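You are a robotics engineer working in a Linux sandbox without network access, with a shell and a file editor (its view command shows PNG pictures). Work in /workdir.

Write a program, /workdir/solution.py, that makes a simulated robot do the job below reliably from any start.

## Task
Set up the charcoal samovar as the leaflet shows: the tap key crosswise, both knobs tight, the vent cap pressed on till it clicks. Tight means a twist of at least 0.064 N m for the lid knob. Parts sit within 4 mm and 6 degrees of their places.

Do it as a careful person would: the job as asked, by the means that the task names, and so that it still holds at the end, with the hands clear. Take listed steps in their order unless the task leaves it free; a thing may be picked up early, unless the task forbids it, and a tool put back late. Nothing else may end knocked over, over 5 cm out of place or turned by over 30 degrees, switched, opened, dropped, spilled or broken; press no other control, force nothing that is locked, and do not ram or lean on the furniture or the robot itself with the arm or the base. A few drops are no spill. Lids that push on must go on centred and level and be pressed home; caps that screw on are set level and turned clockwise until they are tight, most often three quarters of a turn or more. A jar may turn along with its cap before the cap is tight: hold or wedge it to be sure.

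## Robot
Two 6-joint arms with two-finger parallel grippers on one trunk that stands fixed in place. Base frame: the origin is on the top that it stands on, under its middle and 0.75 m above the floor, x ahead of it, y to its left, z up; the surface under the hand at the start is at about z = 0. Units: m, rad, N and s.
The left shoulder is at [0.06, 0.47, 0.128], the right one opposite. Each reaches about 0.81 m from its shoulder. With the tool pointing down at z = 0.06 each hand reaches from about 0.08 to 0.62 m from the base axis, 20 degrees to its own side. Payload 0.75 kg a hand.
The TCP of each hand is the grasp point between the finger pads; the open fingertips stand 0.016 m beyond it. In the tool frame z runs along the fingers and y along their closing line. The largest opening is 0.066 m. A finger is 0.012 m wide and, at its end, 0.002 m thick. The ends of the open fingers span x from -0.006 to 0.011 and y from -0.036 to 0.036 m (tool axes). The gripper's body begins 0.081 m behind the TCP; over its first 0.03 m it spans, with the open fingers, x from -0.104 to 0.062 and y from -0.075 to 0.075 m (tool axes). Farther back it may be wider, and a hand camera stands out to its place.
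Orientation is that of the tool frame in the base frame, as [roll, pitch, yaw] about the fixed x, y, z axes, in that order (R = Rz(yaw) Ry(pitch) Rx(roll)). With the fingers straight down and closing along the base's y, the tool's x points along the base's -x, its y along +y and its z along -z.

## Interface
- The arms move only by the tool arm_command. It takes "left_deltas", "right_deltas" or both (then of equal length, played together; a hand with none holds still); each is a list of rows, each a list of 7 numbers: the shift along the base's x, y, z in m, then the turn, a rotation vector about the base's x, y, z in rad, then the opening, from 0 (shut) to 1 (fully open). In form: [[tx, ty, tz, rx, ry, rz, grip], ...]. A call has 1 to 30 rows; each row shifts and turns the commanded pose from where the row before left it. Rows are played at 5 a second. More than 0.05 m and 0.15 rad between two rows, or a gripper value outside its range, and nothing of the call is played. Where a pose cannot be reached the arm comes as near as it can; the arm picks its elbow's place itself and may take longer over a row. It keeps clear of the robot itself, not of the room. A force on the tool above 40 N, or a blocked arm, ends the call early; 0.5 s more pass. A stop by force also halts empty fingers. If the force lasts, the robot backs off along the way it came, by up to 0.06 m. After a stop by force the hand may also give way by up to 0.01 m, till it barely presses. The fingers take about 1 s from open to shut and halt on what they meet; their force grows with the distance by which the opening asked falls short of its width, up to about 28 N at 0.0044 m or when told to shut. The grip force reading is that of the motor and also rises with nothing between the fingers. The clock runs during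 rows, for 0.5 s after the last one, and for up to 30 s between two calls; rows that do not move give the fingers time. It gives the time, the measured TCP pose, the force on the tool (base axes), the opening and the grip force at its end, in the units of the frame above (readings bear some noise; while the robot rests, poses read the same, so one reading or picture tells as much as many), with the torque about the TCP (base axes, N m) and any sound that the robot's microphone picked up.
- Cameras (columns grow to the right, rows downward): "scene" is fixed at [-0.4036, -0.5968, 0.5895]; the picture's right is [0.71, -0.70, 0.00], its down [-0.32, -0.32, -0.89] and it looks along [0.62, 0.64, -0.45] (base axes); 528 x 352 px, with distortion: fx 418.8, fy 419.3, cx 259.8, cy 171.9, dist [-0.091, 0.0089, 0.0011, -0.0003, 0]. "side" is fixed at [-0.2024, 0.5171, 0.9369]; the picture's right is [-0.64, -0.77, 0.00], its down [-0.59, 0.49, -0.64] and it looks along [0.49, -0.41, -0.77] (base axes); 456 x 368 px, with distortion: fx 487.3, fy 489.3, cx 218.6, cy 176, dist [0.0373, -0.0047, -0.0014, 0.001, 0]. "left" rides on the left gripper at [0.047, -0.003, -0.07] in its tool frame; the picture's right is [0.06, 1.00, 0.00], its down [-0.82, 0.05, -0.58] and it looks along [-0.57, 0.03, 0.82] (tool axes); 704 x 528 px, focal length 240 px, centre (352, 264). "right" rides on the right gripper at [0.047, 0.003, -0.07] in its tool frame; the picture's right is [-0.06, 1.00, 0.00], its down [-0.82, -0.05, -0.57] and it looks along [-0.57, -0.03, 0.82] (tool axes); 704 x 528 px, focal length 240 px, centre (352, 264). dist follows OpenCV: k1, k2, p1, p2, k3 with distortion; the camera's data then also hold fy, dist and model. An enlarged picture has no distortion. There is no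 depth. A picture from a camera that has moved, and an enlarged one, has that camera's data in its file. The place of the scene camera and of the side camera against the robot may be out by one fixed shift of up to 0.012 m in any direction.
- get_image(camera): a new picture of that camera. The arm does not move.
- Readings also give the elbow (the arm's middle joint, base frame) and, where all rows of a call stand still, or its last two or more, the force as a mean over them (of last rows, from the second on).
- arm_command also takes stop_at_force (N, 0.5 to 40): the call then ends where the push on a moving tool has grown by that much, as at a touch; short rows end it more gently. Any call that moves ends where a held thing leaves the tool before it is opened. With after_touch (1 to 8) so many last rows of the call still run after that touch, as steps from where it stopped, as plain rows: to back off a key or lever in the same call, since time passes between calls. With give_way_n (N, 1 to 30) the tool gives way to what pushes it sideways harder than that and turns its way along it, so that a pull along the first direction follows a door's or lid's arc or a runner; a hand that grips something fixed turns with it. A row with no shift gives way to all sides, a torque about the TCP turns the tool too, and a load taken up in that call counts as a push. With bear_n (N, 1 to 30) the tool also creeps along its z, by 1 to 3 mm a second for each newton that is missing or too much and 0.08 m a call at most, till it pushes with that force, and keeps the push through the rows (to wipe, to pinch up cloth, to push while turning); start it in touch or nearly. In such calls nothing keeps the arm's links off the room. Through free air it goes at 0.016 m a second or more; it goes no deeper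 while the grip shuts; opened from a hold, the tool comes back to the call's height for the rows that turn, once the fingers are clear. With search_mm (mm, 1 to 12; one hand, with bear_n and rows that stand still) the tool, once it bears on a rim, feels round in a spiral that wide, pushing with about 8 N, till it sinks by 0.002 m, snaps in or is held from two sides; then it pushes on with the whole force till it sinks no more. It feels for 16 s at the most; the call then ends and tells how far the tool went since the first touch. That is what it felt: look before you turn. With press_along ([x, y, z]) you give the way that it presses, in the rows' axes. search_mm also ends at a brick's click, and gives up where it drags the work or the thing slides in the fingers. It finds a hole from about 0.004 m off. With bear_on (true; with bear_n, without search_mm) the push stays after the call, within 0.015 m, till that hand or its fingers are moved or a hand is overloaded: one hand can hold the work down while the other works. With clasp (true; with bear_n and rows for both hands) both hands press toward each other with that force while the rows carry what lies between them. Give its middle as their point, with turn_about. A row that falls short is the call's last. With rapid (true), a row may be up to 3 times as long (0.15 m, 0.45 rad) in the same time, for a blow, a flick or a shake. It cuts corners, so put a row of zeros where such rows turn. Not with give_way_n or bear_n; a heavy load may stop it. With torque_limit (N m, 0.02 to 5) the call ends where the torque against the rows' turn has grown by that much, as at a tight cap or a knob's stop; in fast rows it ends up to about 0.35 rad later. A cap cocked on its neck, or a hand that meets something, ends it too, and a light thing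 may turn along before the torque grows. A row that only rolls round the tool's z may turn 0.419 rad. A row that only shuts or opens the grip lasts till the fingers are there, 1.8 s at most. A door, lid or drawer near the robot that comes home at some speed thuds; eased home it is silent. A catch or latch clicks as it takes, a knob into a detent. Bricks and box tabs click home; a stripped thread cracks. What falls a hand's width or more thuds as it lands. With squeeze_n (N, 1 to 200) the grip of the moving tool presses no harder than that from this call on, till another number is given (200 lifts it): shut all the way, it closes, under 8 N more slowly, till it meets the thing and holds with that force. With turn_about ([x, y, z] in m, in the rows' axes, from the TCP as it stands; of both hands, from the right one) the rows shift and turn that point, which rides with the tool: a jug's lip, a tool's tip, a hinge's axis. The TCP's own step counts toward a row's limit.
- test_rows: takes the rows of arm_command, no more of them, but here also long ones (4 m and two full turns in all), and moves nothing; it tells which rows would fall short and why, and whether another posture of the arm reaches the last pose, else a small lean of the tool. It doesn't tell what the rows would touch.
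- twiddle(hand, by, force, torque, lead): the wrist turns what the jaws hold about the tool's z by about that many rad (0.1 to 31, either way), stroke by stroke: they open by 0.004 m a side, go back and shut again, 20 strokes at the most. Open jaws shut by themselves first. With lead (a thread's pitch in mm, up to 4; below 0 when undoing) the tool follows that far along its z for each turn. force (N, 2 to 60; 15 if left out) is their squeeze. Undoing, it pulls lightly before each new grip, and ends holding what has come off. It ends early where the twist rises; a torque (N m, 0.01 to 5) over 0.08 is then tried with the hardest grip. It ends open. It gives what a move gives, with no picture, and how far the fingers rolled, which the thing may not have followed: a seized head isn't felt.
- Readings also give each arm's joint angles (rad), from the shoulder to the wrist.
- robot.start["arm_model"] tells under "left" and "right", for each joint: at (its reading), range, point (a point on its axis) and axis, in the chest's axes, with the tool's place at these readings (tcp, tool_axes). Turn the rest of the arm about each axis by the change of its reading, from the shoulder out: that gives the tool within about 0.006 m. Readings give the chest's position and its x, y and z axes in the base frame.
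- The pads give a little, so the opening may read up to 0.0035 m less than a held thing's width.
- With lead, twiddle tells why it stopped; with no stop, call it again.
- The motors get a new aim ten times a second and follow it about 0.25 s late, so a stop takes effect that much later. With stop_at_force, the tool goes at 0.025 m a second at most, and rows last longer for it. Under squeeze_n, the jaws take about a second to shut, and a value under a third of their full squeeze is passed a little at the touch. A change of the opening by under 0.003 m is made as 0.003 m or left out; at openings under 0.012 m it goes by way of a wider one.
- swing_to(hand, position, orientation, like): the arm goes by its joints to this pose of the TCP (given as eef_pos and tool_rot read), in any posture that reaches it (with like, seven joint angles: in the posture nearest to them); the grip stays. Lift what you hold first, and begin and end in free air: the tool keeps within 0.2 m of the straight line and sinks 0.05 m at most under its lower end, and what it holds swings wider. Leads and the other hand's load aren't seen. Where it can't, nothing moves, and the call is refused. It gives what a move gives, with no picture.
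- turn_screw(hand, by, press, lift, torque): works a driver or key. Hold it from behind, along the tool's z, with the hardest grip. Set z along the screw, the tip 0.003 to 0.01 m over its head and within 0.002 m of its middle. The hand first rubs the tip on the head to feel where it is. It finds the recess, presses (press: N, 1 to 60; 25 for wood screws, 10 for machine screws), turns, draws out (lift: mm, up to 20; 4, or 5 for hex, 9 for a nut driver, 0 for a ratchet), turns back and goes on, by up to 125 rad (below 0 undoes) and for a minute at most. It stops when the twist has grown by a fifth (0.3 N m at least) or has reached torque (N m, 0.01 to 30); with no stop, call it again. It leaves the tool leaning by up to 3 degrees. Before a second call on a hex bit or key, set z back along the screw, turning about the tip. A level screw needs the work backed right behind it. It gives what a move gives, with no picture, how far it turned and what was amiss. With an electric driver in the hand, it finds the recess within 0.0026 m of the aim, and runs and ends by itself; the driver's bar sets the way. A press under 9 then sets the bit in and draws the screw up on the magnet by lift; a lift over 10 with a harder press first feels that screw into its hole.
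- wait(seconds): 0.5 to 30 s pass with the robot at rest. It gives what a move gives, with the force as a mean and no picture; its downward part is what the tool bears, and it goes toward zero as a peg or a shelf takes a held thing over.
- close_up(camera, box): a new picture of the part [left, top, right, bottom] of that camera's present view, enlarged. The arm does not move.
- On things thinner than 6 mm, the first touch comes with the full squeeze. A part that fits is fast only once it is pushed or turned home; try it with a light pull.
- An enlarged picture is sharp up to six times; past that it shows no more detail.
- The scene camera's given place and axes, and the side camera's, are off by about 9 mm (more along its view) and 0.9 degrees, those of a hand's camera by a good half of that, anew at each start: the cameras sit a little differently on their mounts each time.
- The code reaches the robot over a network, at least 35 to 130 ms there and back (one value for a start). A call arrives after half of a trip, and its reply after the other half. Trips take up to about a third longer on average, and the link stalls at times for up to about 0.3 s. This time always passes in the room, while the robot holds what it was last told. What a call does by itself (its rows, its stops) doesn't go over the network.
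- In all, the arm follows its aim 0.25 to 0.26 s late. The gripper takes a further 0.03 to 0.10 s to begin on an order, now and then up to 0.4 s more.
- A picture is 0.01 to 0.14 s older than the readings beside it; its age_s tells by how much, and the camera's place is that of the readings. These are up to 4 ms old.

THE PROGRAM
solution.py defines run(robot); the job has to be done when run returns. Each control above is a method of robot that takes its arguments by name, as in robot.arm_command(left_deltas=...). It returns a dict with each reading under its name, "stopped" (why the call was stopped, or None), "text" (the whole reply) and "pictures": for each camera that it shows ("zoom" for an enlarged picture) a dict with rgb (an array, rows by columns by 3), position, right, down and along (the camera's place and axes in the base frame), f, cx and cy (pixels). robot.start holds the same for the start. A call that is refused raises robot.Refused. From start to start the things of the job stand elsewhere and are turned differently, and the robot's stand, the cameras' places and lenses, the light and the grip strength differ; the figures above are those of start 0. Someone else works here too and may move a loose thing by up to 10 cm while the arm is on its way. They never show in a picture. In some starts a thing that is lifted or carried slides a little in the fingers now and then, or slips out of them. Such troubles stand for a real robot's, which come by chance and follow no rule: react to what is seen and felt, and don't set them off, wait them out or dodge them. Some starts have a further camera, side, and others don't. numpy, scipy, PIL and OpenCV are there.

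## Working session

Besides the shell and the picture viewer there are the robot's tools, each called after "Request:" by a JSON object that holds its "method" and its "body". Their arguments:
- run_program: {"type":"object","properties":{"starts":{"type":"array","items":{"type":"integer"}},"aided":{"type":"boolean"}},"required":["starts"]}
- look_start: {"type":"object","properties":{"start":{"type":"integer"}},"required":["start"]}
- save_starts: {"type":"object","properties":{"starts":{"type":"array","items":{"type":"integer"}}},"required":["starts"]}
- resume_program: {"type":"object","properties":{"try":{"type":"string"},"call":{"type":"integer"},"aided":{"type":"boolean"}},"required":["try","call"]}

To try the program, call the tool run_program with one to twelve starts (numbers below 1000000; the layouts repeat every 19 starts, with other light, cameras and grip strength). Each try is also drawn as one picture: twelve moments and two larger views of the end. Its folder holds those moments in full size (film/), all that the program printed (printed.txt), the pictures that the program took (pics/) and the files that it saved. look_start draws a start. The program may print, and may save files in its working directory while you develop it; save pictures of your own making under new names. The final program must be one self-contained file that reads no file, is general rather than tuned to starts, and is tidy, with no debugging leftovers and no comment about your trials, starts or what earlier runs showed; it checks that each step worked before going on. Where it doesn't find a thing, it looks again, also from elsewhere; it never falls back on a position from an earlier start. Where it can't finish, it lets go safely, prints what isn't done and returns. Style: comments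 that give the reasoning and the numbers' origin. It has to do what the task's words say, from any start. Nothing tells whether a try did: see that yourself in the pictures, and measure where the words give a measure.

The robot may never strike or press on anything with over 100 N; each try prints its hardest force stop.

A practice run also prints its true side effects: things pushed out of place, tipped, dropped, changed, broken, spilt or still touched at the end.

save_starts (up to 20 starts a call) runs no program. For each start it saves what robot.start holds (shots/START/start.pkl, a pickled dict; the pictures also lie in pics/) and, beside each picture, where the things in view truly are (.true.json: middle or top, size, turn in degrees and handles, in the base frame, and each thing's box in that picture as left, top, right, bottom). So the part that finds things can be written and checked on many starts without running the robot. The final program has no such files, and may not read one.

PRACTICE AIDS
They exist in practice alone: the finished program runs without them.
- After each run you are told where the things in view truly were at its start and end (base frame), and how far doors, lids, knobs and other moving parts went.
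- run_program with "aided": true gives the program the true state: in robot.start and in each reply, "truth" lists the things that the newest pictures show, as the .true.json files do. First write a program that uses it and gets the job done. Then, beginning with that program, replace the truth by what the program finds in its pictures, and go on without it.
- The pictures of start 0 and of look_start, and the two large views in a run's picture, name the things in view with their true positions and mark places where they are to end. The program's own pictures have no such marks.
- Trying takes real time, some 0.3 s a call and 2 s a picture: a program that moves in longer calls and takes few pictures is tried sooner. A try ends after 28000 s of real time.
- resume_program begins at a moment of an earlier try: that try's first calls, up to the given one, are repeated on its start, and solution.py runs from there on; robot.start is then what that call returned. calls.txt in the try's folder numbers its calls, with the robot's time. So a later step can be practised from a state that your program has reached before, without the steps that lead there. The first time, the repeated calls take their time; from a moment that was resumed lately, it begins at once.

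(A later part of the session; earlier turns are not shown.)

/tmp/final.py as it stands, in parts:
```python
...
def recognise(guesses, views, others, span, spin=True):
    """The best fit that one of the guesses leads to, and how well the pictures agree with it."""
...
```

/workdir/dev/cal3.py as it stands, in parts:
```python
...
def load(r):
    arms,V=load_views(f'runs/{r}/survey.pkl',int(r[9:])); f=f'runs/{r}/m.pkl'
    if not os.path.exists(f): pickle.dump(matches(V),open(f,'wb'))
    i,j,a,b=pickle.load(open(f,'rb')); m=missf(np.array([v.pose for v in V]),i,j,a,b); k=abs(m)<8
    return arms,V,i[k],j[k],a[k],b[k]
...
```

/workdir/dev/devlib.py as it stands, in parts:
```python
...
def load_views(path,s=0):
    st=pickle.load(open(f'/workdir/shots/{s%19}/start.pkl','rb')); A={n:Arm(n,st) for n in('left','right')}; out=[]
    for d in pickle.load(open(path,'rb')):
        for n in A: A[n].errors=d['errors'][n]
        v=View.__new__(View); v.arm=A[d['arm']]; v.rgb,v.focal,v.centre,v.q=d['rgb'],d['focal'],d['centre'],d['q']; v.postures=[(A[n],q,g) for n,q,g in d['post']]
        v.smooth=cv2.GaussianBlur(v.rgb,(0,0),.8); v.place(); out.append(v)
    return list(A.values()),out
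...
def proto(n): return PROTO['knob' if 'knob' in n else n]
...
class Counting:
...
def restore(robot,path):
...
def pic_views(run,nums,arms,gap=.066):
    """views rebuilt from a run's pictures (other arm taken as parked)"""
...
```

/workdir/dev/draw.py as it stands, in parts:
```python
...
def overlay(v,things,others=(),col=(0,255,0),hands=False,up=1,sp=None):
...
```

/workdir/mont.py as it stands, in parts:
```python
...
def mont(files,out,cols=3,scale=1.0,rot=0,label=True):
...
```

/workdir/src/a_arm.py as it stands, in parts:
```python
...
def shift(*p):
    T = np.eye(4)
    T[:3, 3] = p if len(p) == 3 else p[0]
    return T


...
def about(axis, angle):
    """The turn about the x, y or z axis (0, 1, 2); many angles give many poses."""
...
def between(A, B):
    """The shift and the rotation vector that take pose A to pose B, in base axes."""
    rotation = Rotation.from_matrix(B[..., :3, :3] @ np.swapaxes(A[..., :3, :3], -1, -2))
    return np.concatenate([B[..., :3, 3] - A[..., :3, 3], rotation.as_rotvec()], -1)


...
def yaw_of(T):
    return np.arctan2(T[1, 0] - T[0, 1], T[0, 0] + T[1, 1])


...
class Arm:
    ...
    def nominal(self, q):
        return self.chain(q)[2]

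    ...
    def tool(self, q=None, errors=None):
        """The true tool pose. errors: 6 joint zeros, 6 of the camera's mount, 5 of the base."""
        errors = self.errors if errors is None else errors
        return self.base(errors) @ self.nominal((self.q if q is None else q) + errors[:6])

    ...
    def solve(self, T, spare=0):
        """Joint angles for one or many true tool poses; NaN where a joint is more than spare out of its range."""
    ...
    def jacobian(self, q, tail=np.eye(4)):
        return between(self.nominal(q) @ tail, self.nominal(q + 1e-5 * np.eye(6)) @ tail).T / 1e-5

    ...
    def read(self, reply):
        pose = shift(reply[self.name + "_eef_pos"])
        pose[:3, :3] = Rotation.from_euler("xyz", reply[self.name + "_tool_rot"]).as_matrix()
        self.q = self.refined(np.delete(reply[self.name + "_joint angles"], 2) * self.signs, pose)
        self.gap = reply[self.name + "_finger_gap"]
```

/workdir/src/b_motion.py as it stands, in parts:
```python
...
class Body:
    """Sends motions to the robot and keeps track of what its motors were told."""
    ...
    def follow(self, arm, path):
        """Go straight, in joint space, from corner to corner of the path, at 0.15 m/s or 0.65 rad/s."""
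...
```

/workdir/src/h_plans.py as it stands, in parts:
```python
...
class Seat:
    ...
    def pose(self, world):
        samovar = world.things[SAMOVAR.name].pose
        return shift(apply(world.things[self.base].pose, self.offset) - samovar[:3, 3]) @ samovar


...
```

View /workdir/runs/041_start34/film.png

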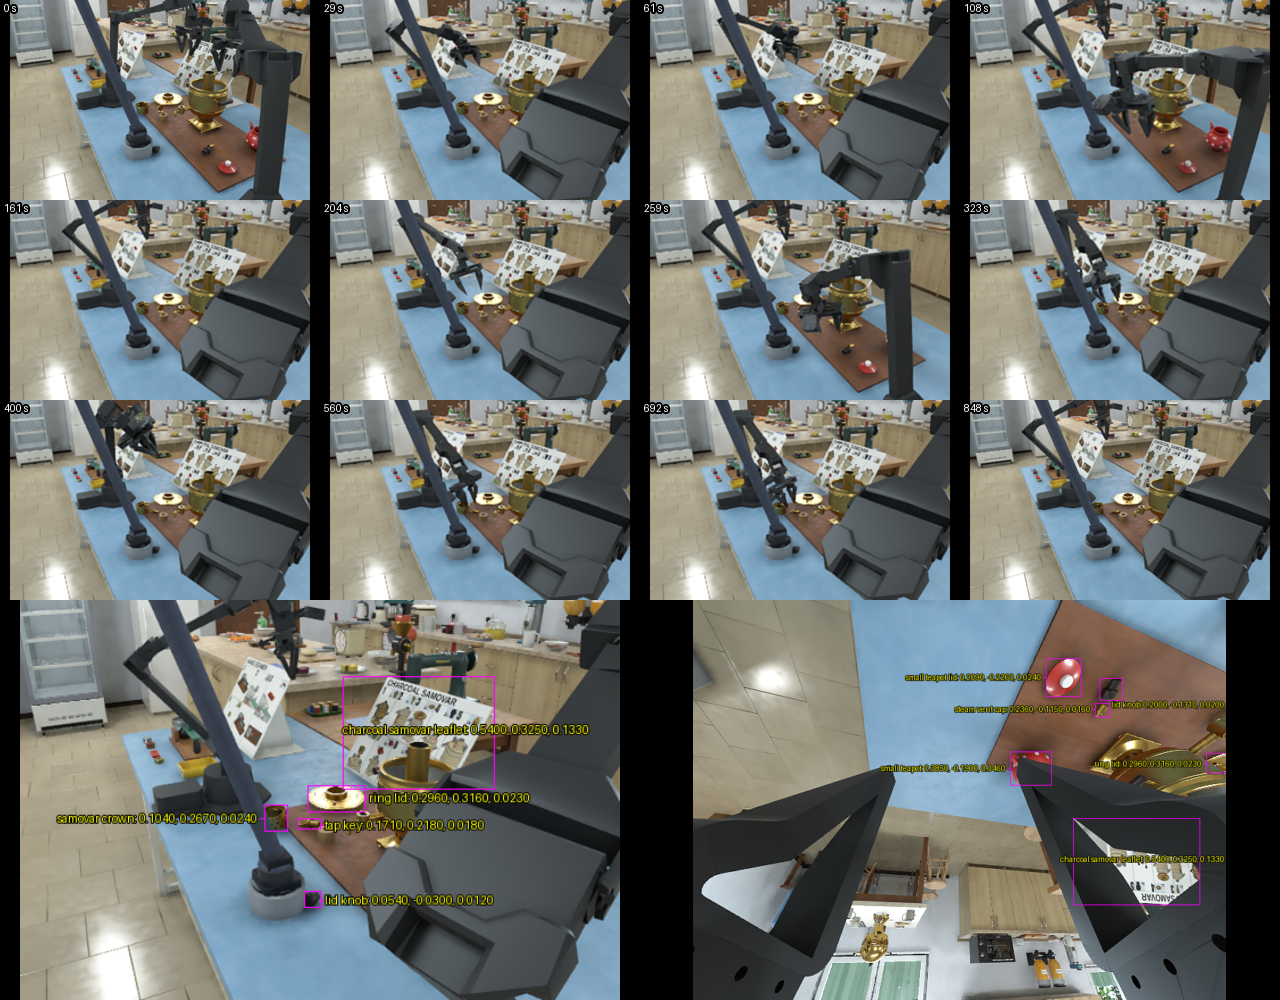

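```bash
cd /workdir; ls runs/041_start34/pics | tail -50 | tr '\n' ' '; ls runs/041_start34/film; sed -n '326,372p' runs/041_start34/calls.txt | tr '\n' ';'; cat mont.py
```

```text
390_zoom.json 390_zoom.png 393_zoom.json 393_zoom.png 396_zoom.json 396_zoom.png 401_zoom.json 401_zoom.png 409_zoom.json 409_zoom.png 420_zoom.json 420_zoom.png 423_zoom.json 423_zoom.png 426_zoom.json 426_zoom.png 430_zoom.json 430_zoom.png 433_zoom.json 433_zoom.png 438_zoom.json 438_zoom.png 459_zoom.json 459_zoom.png 464_zoom.json 464_zoom.png 467_zoom.json 467_zoom.png 471_zoom.json 471_zoom.png 474_zoom.json 474_zoom.png 479_zoom.json 479_zoom.png 485_zoom.json 485_zoom.png 499_zoom.json 499_zoom.png 502_zoom.json 502_zoom.png 505_zoom.json 505_zoom.png 508_zoom.json 508_zoom.png 511_zoom.json 511_zoom.png 515_zoom.json 515_zoom.png 523_zoom.json 523_zoom.png 00_0s.png
01_29s.png
02_61s.png
03_108s.png
04_161s.png
05_204s.png
06_259s.png
07_323s.png
08_400s.png
09_560s.png
10_692s.png
11_848s.png
326 543.8 s test_rows;327 546.6 s arm_command;328 546.7 s close_up;329 553.4 s arm_command;330 553.6 s test_rows;331 560.2 s arm_command;332 561.4 s arm_command;333 562.6 s arm_command;334 563.6 s arm_command;335 565.0 s arm_command;336 566.6 s arm_command;337 568.0 s arm_command;338 569.2 s arm_command;339 570.5 s arm_command;340 573.2 s swing_to;341 573.3 s test_rows;342 576.1 s arm_command;343 576.2 s close_up;344 577.9 s test_rows;345 583.3 s arm_command;346 583.4 s close_up;347 584.9 s test_rows;348 590.5 s arm_command;349 590.6 s close_up;350 591.9 s test_rows;351 597.1 s arm_command;352 597.2 s close_up;353 597.8 s test_rows;354 600.4 s arm_command;355 600.5 s close_up;356 601.2 s test_rows;357 607.8 s arm_command;358 607.9 s test_rows;359 608.7 s arm_command;360 608.8 s close_up;361 615.9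 s arm_command;362 616.1 s test_rows;363 619.9 s arm_command;364 621.3 s arm_command;365 622.5 s arm_command;366 623.8 s arm_command;367 623.9 s close_up;368 625.5 s arm_command;369 626.7 s arm_command;370 628.1 s arm_command;371 629.7 s arm_command;372 631.1 s arm_command;import sys
from PIL import Image, ImageDraw
def mont(files,out,cols=3,scale=1.0,rot=0,label=True):
    ims=[Image.open(f).convert('RGB') if isinstance(f,str) else Image.fromarray(f) for f in files]
    if rot: ims=[i.rotate(rot) for i in ims]
    ims=[i.resize((int(i.width*scale),int(i.height*scale)),Image.LANCZOS) if scale!=1 else i for i in ims]
    w=max(i.width for i in ims);h=max(i.height for i in ims)
    rows=(len(ims)+cols-1)//cols
    W=Image.new('RGB',(w*cols,h*rows))
    for j,i in enumerate(ims):
        W.paste(i,(w*(j%cols),h*(j//cols)))
        if label: ImageDraw.Draw(W).text((w*(j%cols)+3,h*(j//cols)+3),files[j].split('/')[-1] if isinstance(files[j],str) else str(j),fill=(0,255,0))
    W.save(out)
if __name__=='__main__':
    mont(sys.argv[5:],sys.argv[1],int(sys.argv[2]),float(sys.argv[3]),int(sys.argv[4]))
```

```bash
cd /workdir; R=runs/041_start34; python3 mont.py v/a.png 3 0.6 0 $R/film/09_560s.png $R/film/10_692s.png $R/pics/390_zoom.png $R/pics/393_zoom.png $R/pics/396_zoom.png $R/pics/401_zoom.png; ls $R | wc -l; ls $R/*.pkl 2>/dev/null | head -3
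```

```text
17
runs/041_start34/k1.pkl
runs/041_start34/k1t.pkl
runs/041_start34/k2.pkl
```

View /workdir/v/a.png

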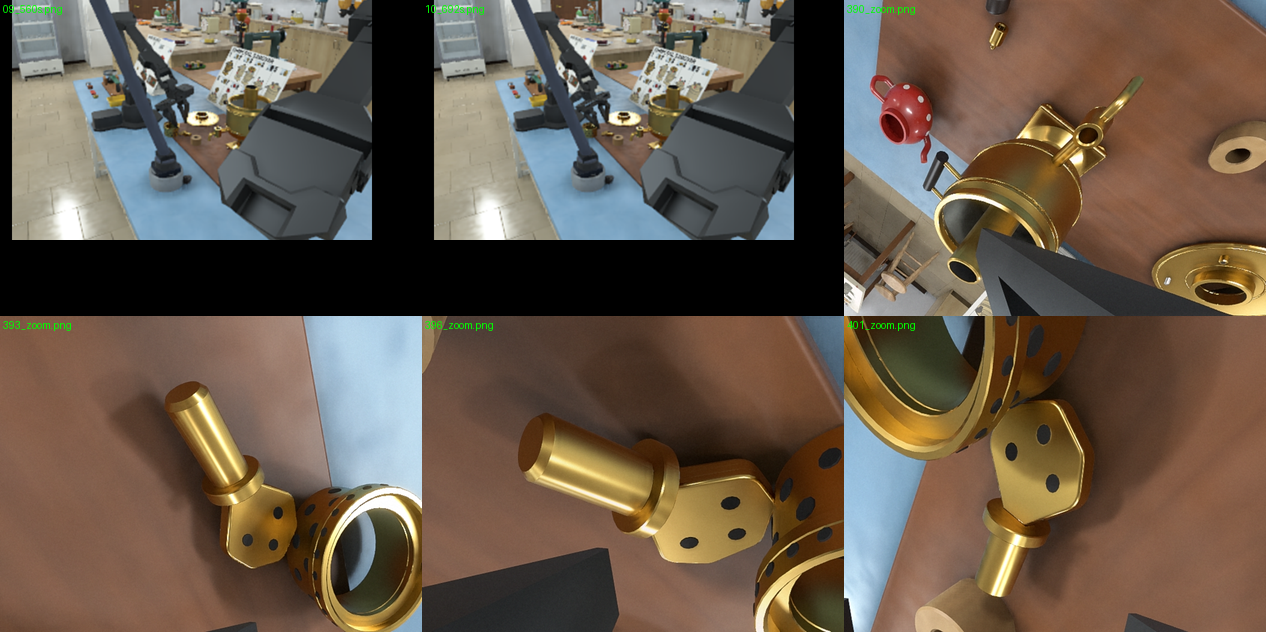

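```bash
cd /workdir; cat > /tmp/t6.py <<'E'
import sys; sys.path.insert(0,'/workdir/dev')
from devlib import *
run=sys.argv[1]
b,w,_=restore(None,run+'/s1.state')
nums=[int(x) for x in sys.argv[2:]]
V=pic_views(run,nums,w.arms)
for n,v in zip(nums,V):
    T=v.arm.tool(v.q); print(n,v.arm.name,'q',v.q,'tcp',T[:3,3]*1e3,'z',T[:3,2],'x',T[:3,0],'cond',np.linalg.svd(v.arm.jacobian(v.q))[1][-1])
    J=v.arm.jacobian(v.q); print('   force per 1 Nm at each joint',np.linalg.norm(np.linalg.inv(J.T)[:3],axis=0))
E
python3 /tmp/t6.py runs/041_start34 409 485 523; ls runs/041_start14/pics | grep png | tail -32 | tr '\n' ' '; R=runs/041_start34; python3 mont.py v/a.png 3 0.6 0 $R/pics/409_zoom.png $R/pics/485_zoom.png $R/pics/523_zoom.png
```

```text
409 left q [-1.26 -0.37  2.59  0.23  0.6  -0.14] tcp [157.61 239.95  57.55] z [ 0.2  -0.27 -0.94] x [-0.28  0.91 -0.32] cond 0.0956356092395077
   force per 1 Nm at each joint [5.37 4.82 3.55 3.22 4.88 7.6 ]
485 left q [-1.29 -0.37  2.6   0.28  0.61  2.89] tcp [156.29 241.94  55.98] z [ 0.21 -0.26 -0.94] x [ 0.32 -0.89  0.32] cond 0.09570057061433908
   force per 1 Nm at each joint [5.42 4.86 3.54 3.27 4.9  7.6 ]
523 left q [-1.27 -0.36  2.59  0.26  0.6  -0.22] tcp [158.39 238.45  57.14] z [ 0.21 -0.26 -0.94] x [-0.31  0.9  -0.32] cond 0.09673165985640873
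   force per 1 Nm at each joint [5.32 4.79 3.55 3.23 4.84 7.51]
779_right.png 782_right.png 785_right.png 788_right.png 791_right.png 794_right.png 797_right.png 800_right.png 803_right.png 806_right.png 809_right.png 812_right.png 815_right.png 818_right.png 824_zoom.png 827_zoom.png 830_zoom.png 838_zoom.png 853_zoom.png 856_zoom.png 860_zoom.png 863_zoom.png 866_zoom.png 871_zoom.png 880_zoom.png 896_zoom.png 900_zoom.png 903_zoom.png 906_zoom.png 909_zoom.png 912_zoom.png 923_zoom.png 
```

View /workdir/v/a.png

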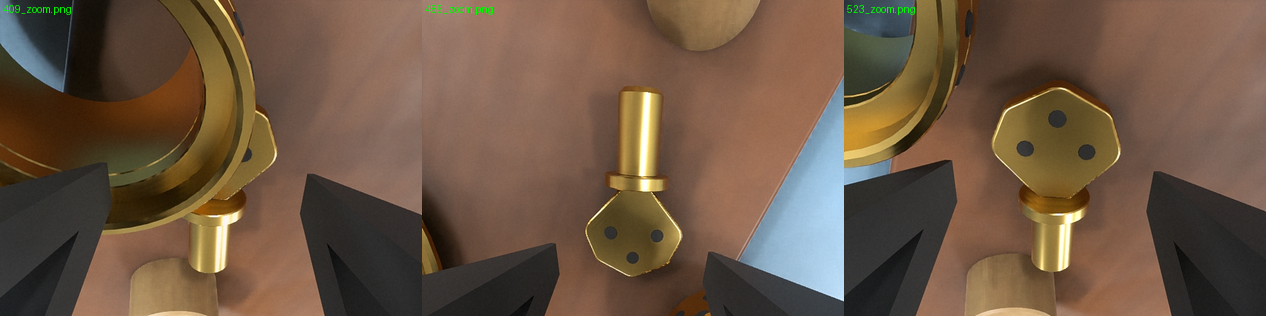

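```bash
cd /workdir; python3 /tmp/t6.py runs/041_start14 838 880 923; cat > solution.py <<'E'
import sys; sys.path.insert(0,'/workdir/dev')
from devlib import *
def run(robot):
    b=Body(Counting(robot)); a=b.arms[0]
    print(a.low,a.high,a.crank,a.upper,a.fore,a.hand)
    q0=np.array([-1.27,-0.36,2.59,0.26,0.6,-0.22])
    T0=a.nominal(q0)
    def show(t): print(t,a.q,a.aim,a.tool()[:3,3]*1e3,b.reply['left_contact_force'],b.reply['left_ft_torque'],flush=True)
    for waist in (0,0.5):
      T=shift(a.shoulder)@about(2,waist)@shift(-a.shoulder)@T0
      b.follow(a,[a.solve(shift(0,0,.2)@T)]); show('up')
      try:
        for h in (.1,.06,.04,.02,.01,0,-.01,-.02,-.03):
            b.follow(a,[a.solve(shift(0,0,h)@T)]); show(h)
      except Trouble as t: print(t); show('stop'); robot.get_image(camera='scene'); robot.get_image(camera='side') if 'side' in robot.start['pictures'] else 0
      b.follow(a,[a.solve(shift(0,0,.2)@T)]); show('up')
E
```

```text
838 left q [-1.34 -0.31  2.55  0.12  0.65  2.2 ] tcp [134.32 230.85  52.58] z [ 0.14 -0.21 -0.97] x [ 0.84 -0.49  0.23] cond 0.11168151589344258
   force per 1 Nm at each joint [4.97 4.61 3.58 2.08 4.69 6.42]
880 left q [-1.35 -0.3   2.55  0.15  0.66  2.16] tcp [133.77 230.    52.73] z [ 0.15 -0.21 -0.97] x [ 0.84 -0.49  0.24] cond 0.11276286156340642
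   force per 1 Nm at each joint [4.94 4.59 3.58 2.07 4.67 6.36]
923 left q [-1.27 -0.27  2.5  -0.    0.72  2.36] tcp [137.1  228.45  53.91] z [ 0.06 -0.17 -0.98] x [ 0.85 -0.51  0.14] cond 0.12737584930690507
   force per 1 Nm at each joint [4.63 4.38 3.62 1.34 4.47 5.55]
```

Request:
{"method": "run_program", "body": {"starts": [11], "aided": true}}

```text
start 11: the program ran to its end; ended at 42 s after 45 calls; force stops 0; side effects: none; picture: runs/042_start11/film.png
truly, at the start (base frame, m): tap key middle [0.239, 0.189, 0.039], turned -23.0 degrees; ring lid middle [0.385, 0.247, 0.023], turned -90.0 degrees; samovar crown middle [0.215, 0.347, 0.025], turned 12.0 degrees; small teapot middle [0.454, -0.236, 0.046], turned 49.0 degrees; small teapot lid middle [0.186, -0.281, 0.024], turned 179.0 degrees; lid knob middle [0.271, -0.134, 0.021], turned 6.0 degrees; lid knob middle [0.066, -0.167, 0.013], turned -177.0 degrees; steam vent cap middle [0.221, -0.112, 0.017], turned -96.0 degrees; charcoal samovar middle [0.319, 0.025, 0.125], turned -90.0 degrees; tea board middle [0.325, 0.025, 0.017], turned -90.0 degrees; charcoal samovar leaflet middle [0.591, 0.331, 0.133], turned -90.0 degrees
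truly, at the end (base frame, m): tap key middle [0.239, 0.189, 0.039], turned -23.0 degrees; ring lid middle [0.385, 0.247, 0.023], turned -90.0 degrees; samovar crown middle [0.215, 0.347, 0.025], turned 12.0 degrees; small teapot middle [0.454, -0.236, 0.046], turned 49.0 degrees; small teapot lid middle [0.186, -0.281, 0.024], turned 179.0 degrees; lid knob middle [0.271, -0.132, 0.02], turned 78.0 degrees; lid knob middle [0.066, -0.167, 0.013], turned -177.0 degrees; steam vent cap middle [0.224, -0.115, 0.016], turned -47.0 degrees; charcoal samovar middle [0.319, 0.025, 0.125], turned -90.0 degrees; tea board middle [0.325, 0.025, 0.017], turned -90.0 degrees; charcoal samovar leaflet middle [0.591, 0.331, 0.133], turned -90.0 degrees
.55  0.23  0.69 -0.18] [-1.27 -0.41  2.55  0.23  0.69 -0.19] [162.75 238.06  79.91] [-0.2, 1.0, 6.4] [0.28, 0.02, 0.05]
0.01 [-1.27 -0.39  2.57  0.24  0.65 -0.2 ] [-1.27 -0.38  2.57  0.25  0.64 -0.2 ] [162.24 238.37  69.88] [0.8, 0.3, 5.8] [0.25, 0.09, 0.05]
0 [-1.27 -0.36  2.59  0.26  0.6  -0.22] [-1.27 -0.36  2.59  0.26  0.6  -0.22] [162.06 237.75  59.61] [-0.6, 0.4, 5.7] [0.19, 0.1, 0.08]
-0.01 [-1.27 -0.33  2.61  0.28  0.55 -0.25] [-1.27 -0.33  2.61  0.28  0.55 -0.25] [162.68 239.13  49.63] [0.5, -0.2, 5.9] [0.23, 0.1, 0.06]
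-0.02 [-1.27 -0.3   2.62  0.3   0.5  -0.27] [-1.27 -0.29  2.62  0.31  0.5  -0.28] [162.25 238.48  39.71] [-0.1, 0.2, 6.8] [0.24, 0.09, 0.09]
-0.03 [-1.27 -0.26  2.64  0.33  0.46 -0.3 ] [-1.27 -0.26  2.64  0.34  0.45 -0.31] [161.85 238.43  30.01] [0.2, -0.7, 6.5] [0.24, 0.08, 0.1]
up [-1.27 -0.57  2.03  0.14  1.36 -0.04] [-1.27 -0.59  2.01  0.15  1.36 -0.03] [161.78 239.24 259.35] [0.9, -2.6, -6.6] [-0.23, -0.09, -0.07]
up [-0.76 -0.58  2.03  0.15  1.35 -0.03] [-0.77 -0.59  2.03  0.15  1.35 -0.03] [260.18 318.3  260.03] [0.9, -2.5, 1.6] [0.23, 0.15, 0.09]
0.1 [-0.77 -0.55  2.35  0.17  1.01 -0.1 ] [-0.77 -0.54  2.35  0.18  1.01 -0.1 ] [260.29 315.78 159.27] [0.3, 0.3, 5.3] [0.15, 0.23, 0.05]
0.06 [-0.77 -0.5   2.46  0.19  0.86 -0.13] [-0.77 -0.49  2.46  0.2   0.86 -0.13] [260.25 315.89 119.62] [-1.5, -0.4, 5.7] [0.14, 0.25, 0.01]
0.04 [-0.77 -0.46  2.51  0.21  0.77 -0.15] [-0.77 -0.46  2.5   0.21  0.77 -0.16] [260.4  315.84  99.81] [-1.0, -0.8, 5.9] [0.14, 0.19, 0.06]
0.02 [-0.77 -0.42  2.55  0.23  0.69 -0.19] [-0.77 -0.41  2.55  0.23  0.69 -0.19] [260.13 315.64  79.52] [-0.2, -0.4, 5.2] [0.15, 0.17, 0.07]
0.01 [-0.77 -0.39  2.57  0.24  0.64 -0.2 ] [-0.77 -0.38  2.57  0.25  0.64 -0.2 ] [260.45 315.98  69.81] [-0.8, -0.3, 6.1] [0.18, 0.18, 0.08]
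0 [-0.77 -0.36  2.59  0.26  0.6  -0.23] [-0.77 -0.36  2.59  0.26  0.6  -0.22] [260.25 315.63  59.87] [0.9, -0.4, 6.0] [0.12, 0.17, 0.1]
-0.01 [-0.77 -0.33  2.61  0.28  0.55 -0.24] [-0.77 -0.33  2.61  0.28  0.55 -0.25] [260.38 316.17  48.7 ] [-0.1, -1.6, 6.5] [0.16, 0.19, 0.09]
-0.02 [-0.77 -0.29  2.62  0.31  0.5  -0.28] [-0.77 -0.29  2.62  0.31  0.5  -0.28] [260.77 315.44  38.96] [0.5, 0.1, 5.5] [0.21, 0.17, 0.12]
-0.03 [-0.77 -0.27  2.64  0.34  0.45 -0.31] [-0.77 -0.26  2.64  0.34  0.45 -0.31] [262.32 314.3   33.11] [-5.5, 3.7, 23.8] [-0.04, 0.86, -0.18]
up [-0.77 -0.57  2.03  0.15  1.36 -0.03] [-0.77 -0.59  2.01  0.15  1.36 -0.03] [259.78 317.26 258.13] [1.7, -1.0, -6.5] [-0.16, -0.23, 0.0]
```

```bash
cd /workdir; head -3 runs/042_start11/printed.txt; python3 - <<'E'
import sys; sys.path.insert(0,'/workdir/dev')
from devlib import *
for r in ('041_start34','041_start14','041_start11'):
    b,w,_=restore(None,f'runs/{r}/s1.state'); print(r,w.arms[0].errors[:6]/DEG,w.arms[0].errors[6:]*1e3,w.floor, w.things['key stand'].middle,w.things['leaflet'].middle)
E
sed -n '784,792p;828,834p;871,877p' runs/041_start14/calls.txt | tr '\n' ';'; R=runs/041_start14; python3 mont.py v/a.png 3 0.8 0 $R/film/1[01]*.png $R/film/09*.png $R/pics/838_zoom.png $R/pics/880_zoom.png $R/pics/923_zoom.png
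```

```text
[-2.96 -1.73  0.4  -2.96  0.2  -2.96] [2.96 1.13 3.02 2.96 2.11 2.96] 0.1958545200453257 0.30591041172212496 0.30004181375268346 0.19980765751091725
up [-1.27 -0.57  2.03  0.15  1.35 -0.04] [-1.27 -0.59  2.03  0.15  1.35 -0.03] [162.63 238.53 259.03] [2.3, -8.0, 6.2] [0.25, 0.02, 0.05]
0.1 [-1.27 -0.54  2.35  0.17  1.01 -0.09] [-1.27 -0.54  2.35  0.18  1.01 -0.1 ] [162.91 238.3  158.74] [-0.8, 0.6, 5.2] [0.22, 0.11, 0.03]
041_start34 [ 0.63  0.55  0.04 -3.12 -0.53  1.18] [-3.38  3.64  3.76  2.9   2.36 -0.11 -0.    1.13  0.12 -1.84 -5.45] -0.0023014868752287213 [0.18 0.15 0.02] [0.55 0.31 0.14]
041_start14 [ 0.04  0.3  -0.34  0.87  0.62  3.09] [-1.75 -1.   -0.37  3.89 -1.2   0.64 -0.04  0.53  0.05 -1.52 -2.32] 0.0013161051798808929 [0.23 0.2  0.02] [0.6  0.37 0.14]
041_start11 [-0.14 -0.22  0.37  1.28  1.6   1.98] [-4.89  0.61 -4.86 -0.67 -1.58  0.32  0.01 -0.72 -0.04  0.91 -0.29] -0.0013421413603850255 [0.22 0.15 0.02] [0.59 0.33 0.13]
784 1251.5 s close_up;785 1253.2 s arm_command;786 1254.8 s arm_command;787 1256.3 s arm_command;788 1257.5 s arm_command;789 1259.0 s arm_command;790 1260.5 s arm_command;791 1262.4 s arm_command;792 1264.1 s arm_command;828 1335.3 s arm_command;829 1336.6 s arm_command;830 1337.8 s arm_command;831 1339.1 s arm_command;832 1340.3 s arm_command;833 1341.4 s arm_command;834 1342.9 s arm_command;871 1411.7 s arm_command;872 1412.9 s arm_command;873 1414.2 s arm_command;874 1415.5 s arm_command;875 1416.7 s arm_command;876 1418.2 s arm_command;877 1419.6 s arm_command;
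```

View /workdir/v/a.png

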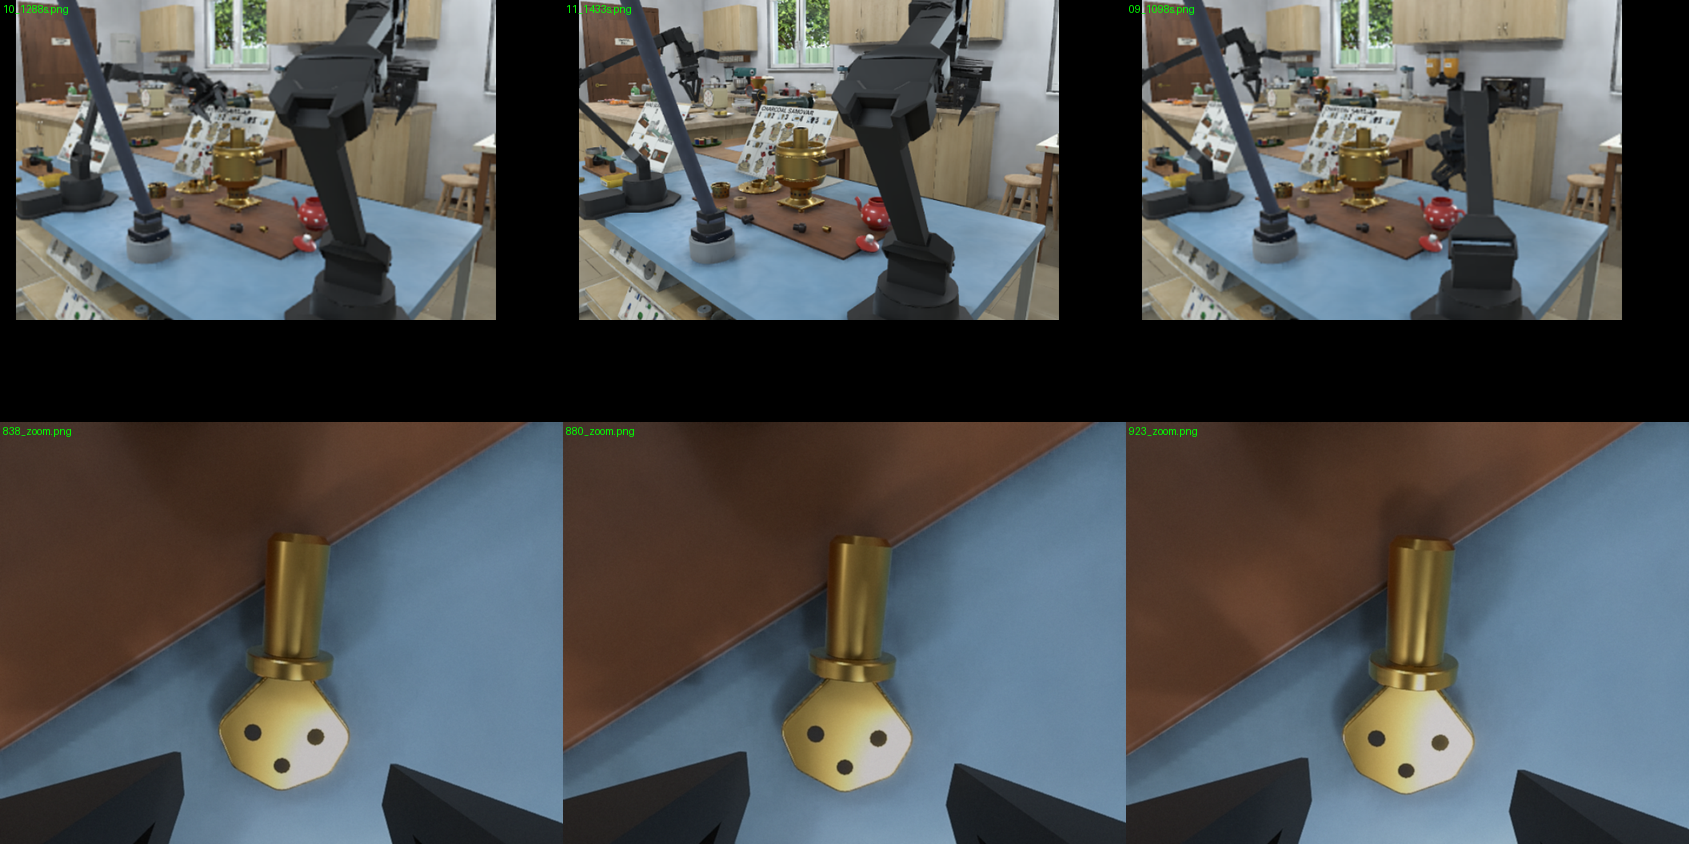

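```bash
cd /workdir; cat dev/show.py; python3 dev/show.py runs/041_start14 3 1 1; grep -ah "check vent cap" runs/03[5-9]*/printed.txt runs/04*/printed.txt | tr '\n' ';'
```

```text
import sys; sys.path.insert(0,'/workdir/dev')
from draw import *
run=sys.argv[1]; ims=[]
for k in sys.argv[4:]:
    arms,V=load_views(f'{run}/k{k}.pkl'); T,P=pickle.load(open(f'{run}/k{k}t.pkl','rb')); T=[proto(n).at(p,n) for n,p in T]
    for v,p in zip(V,P): v.pose=p; v.eye=p[:3,3]; ims.append(overlay(v,T) if sys.argv[3]!='0' else v.rgb)
mont(ims,'v/a.png',int(sys.argv[2]),min(1,2.2/int(sys.argv[2])))
check vent cap [-0.7 -0.  -0.2] 0.23 0;check vent cap [-0.6 -0.  -0.2] 0.3 0;check vent cap [-0.8 -0.  -0.3] 0.1 0;check vent cap [-0.5 -0.  -0.3] 0.06 0;check vent cap [-0.7 -0.  -0.4] 0.12 0;check vent cap [-0.1 -0.  -0.3] 0.77 0;check vent cap [-0.6 -0.  -0.3] 0.19 0;check vent cap [-0.5 -0.  -0.4] 0.1 0;check vent cap [-0.5  0.  -0.3] 0.24 0;check vent cap [-0.5 -0.  -0.2] 0.55 0;check vent cap [-0.9  0.  -0.3] 0.57 0;check vent cap [-1.  -0.   0.1] 1.01 0;check vent cap [-0.8  0.  -0.4] 0.38 0;check vent cap [-0.5 -0.  -1.3] 0.39 0;check vent cap [-0.5  0.  -1.4] 0.35 0;check vent cap [-0.6 -0.  -1.3] 0.07 0;check vent cap [-0.7 -0.  -1.3] 0.08 0;check vent cap [-0.6 -0.  -1.4] 0.18 0;check vent cap [-0.7  0.  -0.3] 0.26 0;check vent cap [-0.4 -0.  -0.3] 0.77 0;
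```

View /workdir/v/a.png

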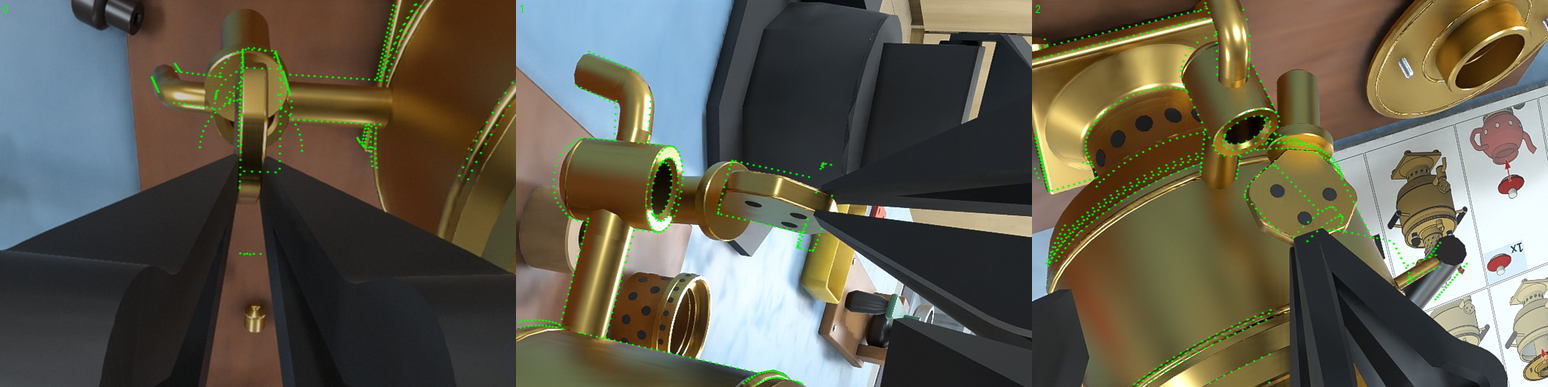

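```bash
cd /workdir; python3 - <<'E'
import re,glob,numpy as np
for f in sorted(glob.glob('runs/03[4-9]*/printed.txt')+glob.glob('runs/04*/printed.txt')):
    L=open(f,errors='ignore').read().split('\n'); out=[]
    for i,l in enumerate(L):
        if l.startswith(' gap') and i+2<len(L):
            for m in L[i+1:i+3]:
                g=re.match(r' locate (.*) \[(.*)\] (.*)',m)
                if g:
                    v=np.array(g[2].split(),float); out.append(f"{g[1][-6:]}:{np.linalg.norm(v[:2]):.0f},{v[2]:.0f},{np.linalg.norm(v[3:])/17.5:.0f}°")
                if 'left the tool' in m and '#' in m: out.append('LOST')
    print(f[5:-12],' '.join(out))
E
sed -n '186,208p' runs/041_start34/calls.txt | tr '\n' ';'; echo;  sed -n '280,295p' runs/041_start18/calls.txt | tr '\n' ';'; echo;  sed -n '188,225p;378,390p;524,534p' runs/041_start14/calls.txt | tr '\n' ';'
```

```text
034_start0 
035_start1 ap key:2,1,1°
035_start4 ap key:2,1,3° ng lid:1,-1,2° t knob:2,1,0° d knob:0,0,0° ng lid:1,-1,1° nt cap:2,1,2° crown:1,0,0° teapot:1,0,1° ot lid:1,-1,1°
036_start4 
037_start1 
038_start10 ap key:1,0,1° ng lid:2,2,1° t knob:3,-2,8° ng lid:2,-0,1° d knob:2,-1,4° nt cap:1,1,5° crown:3,0,5° teapot:4,-0,1° ot lid:2,-0,1°
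038_start15 ap key:2,2,1° ng lid:2,1,0° t knob:1,2,1°
038_start17 ap key:1,2,0° LOST ng lid:1,-4,3° t knob:2,-4,1° d knob:2,-0,1° d knob:3,-2,2° nt cap:2,4,3° crown:1,1,3° teapot:2,-1,3° ot lid:2,1,2°
038_start2 ap key:4,2,1° ng lid:1,1,1° t knob:1,-3,2° d knob:1,2,2° nt cap:0,3,1° crown:3,-2,0° teapot:2,-1,2° ot lid:3,2,0°
038_start27 ap key:6,-4,8° ap key:1,1,0° ng lid:0,0,0° t knob:1,0,3° ng lid:1,0,0° d knob:0,-5,2° nt cap:1,0,2° crown:0,-1,1° teapot:1,-4,3° ot lid:1,-0,0°
038_start9 ap key:1,2,1° ng lid:1,-2,1° t knob:1,1,2° ng lid:0,-2,0° d knob:3,-2,2° nt cap:0,0,2° crown:3,3,3° teapot:2,-3,3° ot lid:1,-2,2°
039_start17 
039_start2 
039_start27 
040_start17 
040_start2 
040_start27 
041_start11 ap key:0,5,1° ng lid:2,-0,1° t knob:0,-1,2° d knob:1,-2,3° nt cap:1,1,3° crown:2,2,3° teapot:1,0,1° ot lid:3,2,1°
041_start14 ap key:2,9,18° LOST LOST
041_start16 ap key:3,0,2° ng lid:1,3,1° t knob:2,-1,1° d knob:2,-1,5° nt cap:1,-2,1°
041_start18 ap key:1,2,1° LOST ng lid:0,-4,0° t knob:1,-2,3° ng lid:1,-1,1° d knob:1,-0,2° nt cap:2,-0,0° crown:1,1,0° teapot:1,0,0° ot lid:1,2,1°
041_start34 LOST
041_start6 ap key:1,0,2° ng lid:1,1,0° t knob:1,-2,4° d knob:1,-3,3° ng lid:2,-0,1° nt cap:1,1,2° crown:1,-1,1° teapot:3,0,1° ot lid:0,4,1° ap key:1,0,0°
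042_start11 
186 343.4 s arm_command;187 343.6 s test_rows;188 346.6 s arm_command;189 347.8 s arm_command;190 349.0 s arm_command;191 350.2 s arm_command;192 351.4 s arm_command;193 352.6 s arm_command;194 352.7 s close_up;195 354.4 s arm_command;196 356.0 s arm_command;197 357.4 s arm_command;198 358.6 s arm_command;199 359.8 s arm_command;200 361.0 s arm_command;201 362.2 s arm_command;202 364.4 s arm_command;203 366.0 s arm_command;204 367.6 s arm_command;205 369.0 s arm_command;206 371.0 s arm_command;207 372.4 s arm_command;208 374.0 s arm_command;
280 509.9 s arm_command;281 511.1 s arm_command;282 511.3 s close_up;283 513.0 s arm_command;284 514.6 s arm_command;285 516.0 s arm_command;286 517.3 s arm_command;287 518.5 s arm_command;288 519.9 s arm_command;289 521.5 s arm_command;290 523.2 s arm_command;291 524.6 s arm_command;292 526.0 s arm_command;293 528.4 s arm_command;294 529.2 s swing_to;295 529.3 s test_rows;
188 350.5 s arm_command;189 350.7 s test_rows;190 355.8 s arm_command;191 357.0 s arm_command;192 358.3 s arm_command;193 359.6 s arm_command;194 360.9 s arm_command;195 362.1 s arm_command;196 363.4 s arm_command;197 364.6 s arm_command;198 365.9 s arm_command;199 367.1 s arm_command;200 367.3 s close_up;201 369.0 s arm_command;202 370.4 s arm_command;203 371.7 s arm_command;204 372.9 s arm_command;205 374.2 s arm_command;206 375.4 s arm_command;207 377.5 s arm_command;208 379.1 s arm_command;209 380.8 s arm_command;210 382.0 s arm_command;211 383.5 s arm_command;212 383.7 s test_rows;213 388.0 s arm_command;214 389.5 s arm_command;215 389.6 s close_up;216 390.0 s test_rows;217 394.1 s arm_command;218 394.2 s close_up;219 395.7 s test_rows;220 402.4 s arm_command;221 402.5 s test_rows;222 405.8 s arm_command;223 405.9 s close_up;224 406.6 s test_rows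;225 412.6 s arm_command;378 646.3 s arm_command;379 647.6 s arm_command;380 648.8 s arm_command;381 650.1 s arm_command;382 651.3 s arm_command;383 652.5 s arm_command;384 653.8 s arm_command;385 655.0 s arm_command;386 656.7 s arm_command;387 658.4 s arm_command;388 660.0 s arm_command;389 662.4 s arm_command;390 663.8 s arm_command;524 864.3 s arm_command;525 865.6 s arm_command;526 866.9 s arm_command;527 868.6 s arm_command;528 870.2 s arm_command;529 871.9 s arm_command;530 873.3 s arm_command;531 874.7 s arm_command;532 875.0 s test_rows;533 877.4 s arm_command;534 880.2 s swing_to;
```

```bash
cd /workdir; cat dev/plantest.py; python3 - <<'E'
import re,glob,numpy as np
M={}
for f in sorted(glob.glob('runs/03[4-9]*/printed.txt')+glob.glob('runs/04*/printed.txt')):
    L=open(f,errors='ignore').read().split('\n')
    for i,l in enumerate(L[:-1]):
        g=re.match(r' locate (.*) \[(.*)\] (.*)',l)
        if g and (L[i+1].startswith(' hover') or L[i+1].startswith(' miss')): M.setdefault((g[1][-6:],L[i+1][:5]),[]).append(float(g[3]))
for k,v in M.items(): print(k,sorted(v)[:5],np.median(v))
E
```

```text
import sys; sys.path.insert(0,'/workdir/dev')
from draw import *
np.set_printoptions(precision=0)
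def world_of(s):
    st=pickle.load(open(f'/workdir/shots/{s}/start.pkl','rb')); arms=[Arm(n,st) for n in('left','right')]; w=World(arms); T=truth(s); k=0
    for a in arms: a.q=Eyes.REST*a.mirror
    c=[t for t in T if t['name']=='charcoal samovar'][0]['centre']; S=shift(c[0]+.041,c[1],.008)
    for t in (SAMOVAR.at(S),BOARD.at(S@shift(-.035,0,0)),STAND.at(S@shift(-.035,0,0))): w.things[t.name]=t
    for P in (KEY,LID,KNOB,CAP,CROWN,POT,POT_LID):
        for i,t in enumerate([t for t in T if t['name']==NAMES[P.name]]):
            R=about(2,(t['yaw']+90)*DEG)@about(1,t['tilt']*DEG) if t['tilt']>60 or P.round else about(2,(t['yaw']+90)*DEG)
            sk=P.skin(.003); p=shift(t['centre'])@R@shift(-(sk.min(0)+sk.max(0))/2); n=P.name+(str(i) if P is KNOB else '')
            z=apply(p,sk); low=min(z[:,2].min(),w.things['board'].distance(z).min()); w.things[n]=P.at(shift(0,0,-low)@p,n)
    l=[t for t in T if 'leaflet' in t['name']][0]['centre']; x,y=l[0]*1e3,l[1]*1e3
    w.things['leaflet']=Thing('leaflet',[Hull([(x+dx,y+dy,z) for dy in(-215,215) for dx,z in((-97,0),(97,0),(30,270),(97,270))])])
    return w,S
if __name__=='__main__':
  for s in map(int,sys.argv[1:]):
    print('\n',s,end=' '); w,S=world_of(s); L=S@shift(0,0,.179)
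    for n,g,rise,lean in (('tap key',S@shift(-SOCKET,0,.094),.035,180),('ring lid',L,.058,60),('knob0',L@shift(0,STUD,.011),.022,180),('knob1',L@shift(0,-STUD,.011),.022,180),('vent cap',L@shift(-VENT,0,.011),.02,180),('crown',S@shift(0,0,.2077),.038,60),('teapot',S@shift(0,0,.2397),.018,60),('teapot lid',S@shift(0,0,.308),.018,60)):
        if n not in w.things: continue
        o=[]; t0=time.time()
        try:
          for k in range(3):
            m,final=plan(w,w.things[n],g,rise); w.things[n]=w.things[n].at(m.goal)
            o.append(f"{m.arm.name[0]}{np.arccos(-m.grasp[2,2])/DEG:.0f}/{m.cost:.1f}"+(('' if w.things[n].round or abs(wrap(2*yaw_of(m.goal)))<.1 else f' yaw{yaw_of(m.goal)/DEG:.0f}') if final else f' at {m.goal[:2,3]*1e3} t{tilt_of(m.goal)/DEG:.0f}')+f' w{m.width*1e3:.0f}')
            if final: break
        except Trouble as e: o.append('NONE'); w.things[n]=w.things[n].at(g)
        print(n[-6:],'>'.join(o),'%.0fs'%(time.time()-t0),end='; ',flush=True)Traceback (most recent call last):
  File "<stdin>", line 7, in <module>
ValueError: could not convert string to float: '0.71 base 0.71'
```

```bash
cd /workdir; python3 - <<'E'
import re,glob,numpy as np
M={}
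for f in sorted(glob.glob('runs/038*/printed.txt')+glob.glob('runs/04*/printed.txt')):
    L=open(f,errors='ignore').read().split('\n')
    for i,l in enumerate(L[:-1]):
        g=re.match(r' locate (.*) \[(.*)\] (.*)',l)
        if g and (L[i+1].startswith(' hover') or L[i+1].startswith(' miss')): M.setdefault((g[1][-6:],L[i+1][:5]),[]).append(float(g[3]))
for k,v in M.items(): print(k,sorted(v)[:5],np.median(v))
E
cat > /tmp/t7.py <<'E'
import sys; sys.path.insert(0,'/workdir/dev')
from draw import *
run='runs/041_start14'; k=1
arms,V=load_views(f'{run}/k{k}.pkl'); T,P=pickle.load(open(f'{run}/k{k}t.pkl','rb')); T=[proto(n).at(p,n) for n,p in T]
for v,p in zip(V,P): v.pose=p; v.eye=p[:3,3]
tool=arms[0].tool(V[0].q); S=T[0]
exp=KEY.at(S.pose@shift(-SOCKET,0,.093+.031)@about(2,yaw_of(T[1].pose)))
pads=shift(2.5*MM,0,8*MM); held=inv(tool)@exp.pose
for use in (V,V[:2],[V[0],V[2]]):
  for slides in ((0,),(0,10,20)):
    t0=time.time()
    G=[KEY.at(tool@pads@about(1,s*DEG)@inv(pads)@inv(tool)@shift(0,0,-d*MM)@exp.pose) for d in slides for s in (0,-12,12,-24,24,-36,36)]
    seen,m=recognise(G,use,[S],(.009,.009,.007),False); print(len(use),slides,between(exp.pose@shift(KEY.centre),seen.pose@shift(KEY.centre))*1e3,m,time.time()-t0)
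    if len(use)==3: best=seen
mont([overlay(v,[best]) for v in V],'v/a.png',3,.7)
E
python3 /tmp/t7.py
```

```text
('ap key', ' hove') [0.61, 0.65, 0.67, 0.7, 0.71] 0.72
('ap key', ' miss') [0.73, 0.76, 0.78, 0.78, 0.79] 0.8049999999999999
('ng lid', ' hove') [0.43, 0.5, 0.54, 0.56, 0.56] 0.565
('ng lid', ' miss') [0.62, 0.65, 0.66, 0.67, 0.67] 0.675
('t knob', ' hove') [0.54, 0.55, 0.59, 0.59, 0.62] 0.63
('t knob', ' miss') [0.71, 0.71, 0.72, 0.74, 0.74] 0.74
('d knob', ' hove') [0.57, 0.59, 0.6, 0.6, 0.62] 0.625
('d knob', ' miss') [0.67, 0.67, 0.7, 0.73, 0.73] 0.74
('nt cap', ' hove') [0.6, 0.65, 0.72, 0.72, 0.73] 0.76
('nt cap', ' miss') [0.73, 0.73, 0.78, 0.79, 0.83] 0.85
('crown', ' hove') [0.57, 0.57, 0.58, 0.65, 0.65] 0.65
('crown', ' miss') [0.7, 0.73, 0.76, 0.78, 0.78] 0.78
('teapot', ' hove') [0.49, 0.51, 0.52, 0.55, 0.56] 0.56
('teapot', ' miss') [0.54, 0.59, 0.59, 0.59, 0.61] 0.61
('ot lid', ' hove') [0.48, 0.58, 0.59, 0.66, 0.68] 0.67
('ot lid', ' miss') [0.56, 0.65, 0.68, 0.72, 0.74] 0.73
3 (0,) [ -1.74   9.12   2.53 217.3  -38.67  26.78] 0.3464233211819789 0.465618371963501
3 (0, 10, 20) [ -1.99   6.25 -20.87 391.05  44.68 -24.33] 0.5929643530814596 0.5240194797515869
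2 (0,) [   1.7     4.81   -8.24 -742.76  -64.41  214.6 ] 0.4635000525676974 0.3041250705718994
2 (0, 10, 20) [ -1.38   3.28 -18.74 385.44  58.     4.44] 0.6679936985927869 0.36849451065063477
2 (0,) [ -2.15   5.48   5.92 649.59 -37.8   24.3 ] 0.3932322417891427 0.28906726837158203
2 (0, 10, 20) [ -2.2    5.98 -21.42 298.59  41.77 -39.44] 0.557173242618833 0.3475308418273926
```

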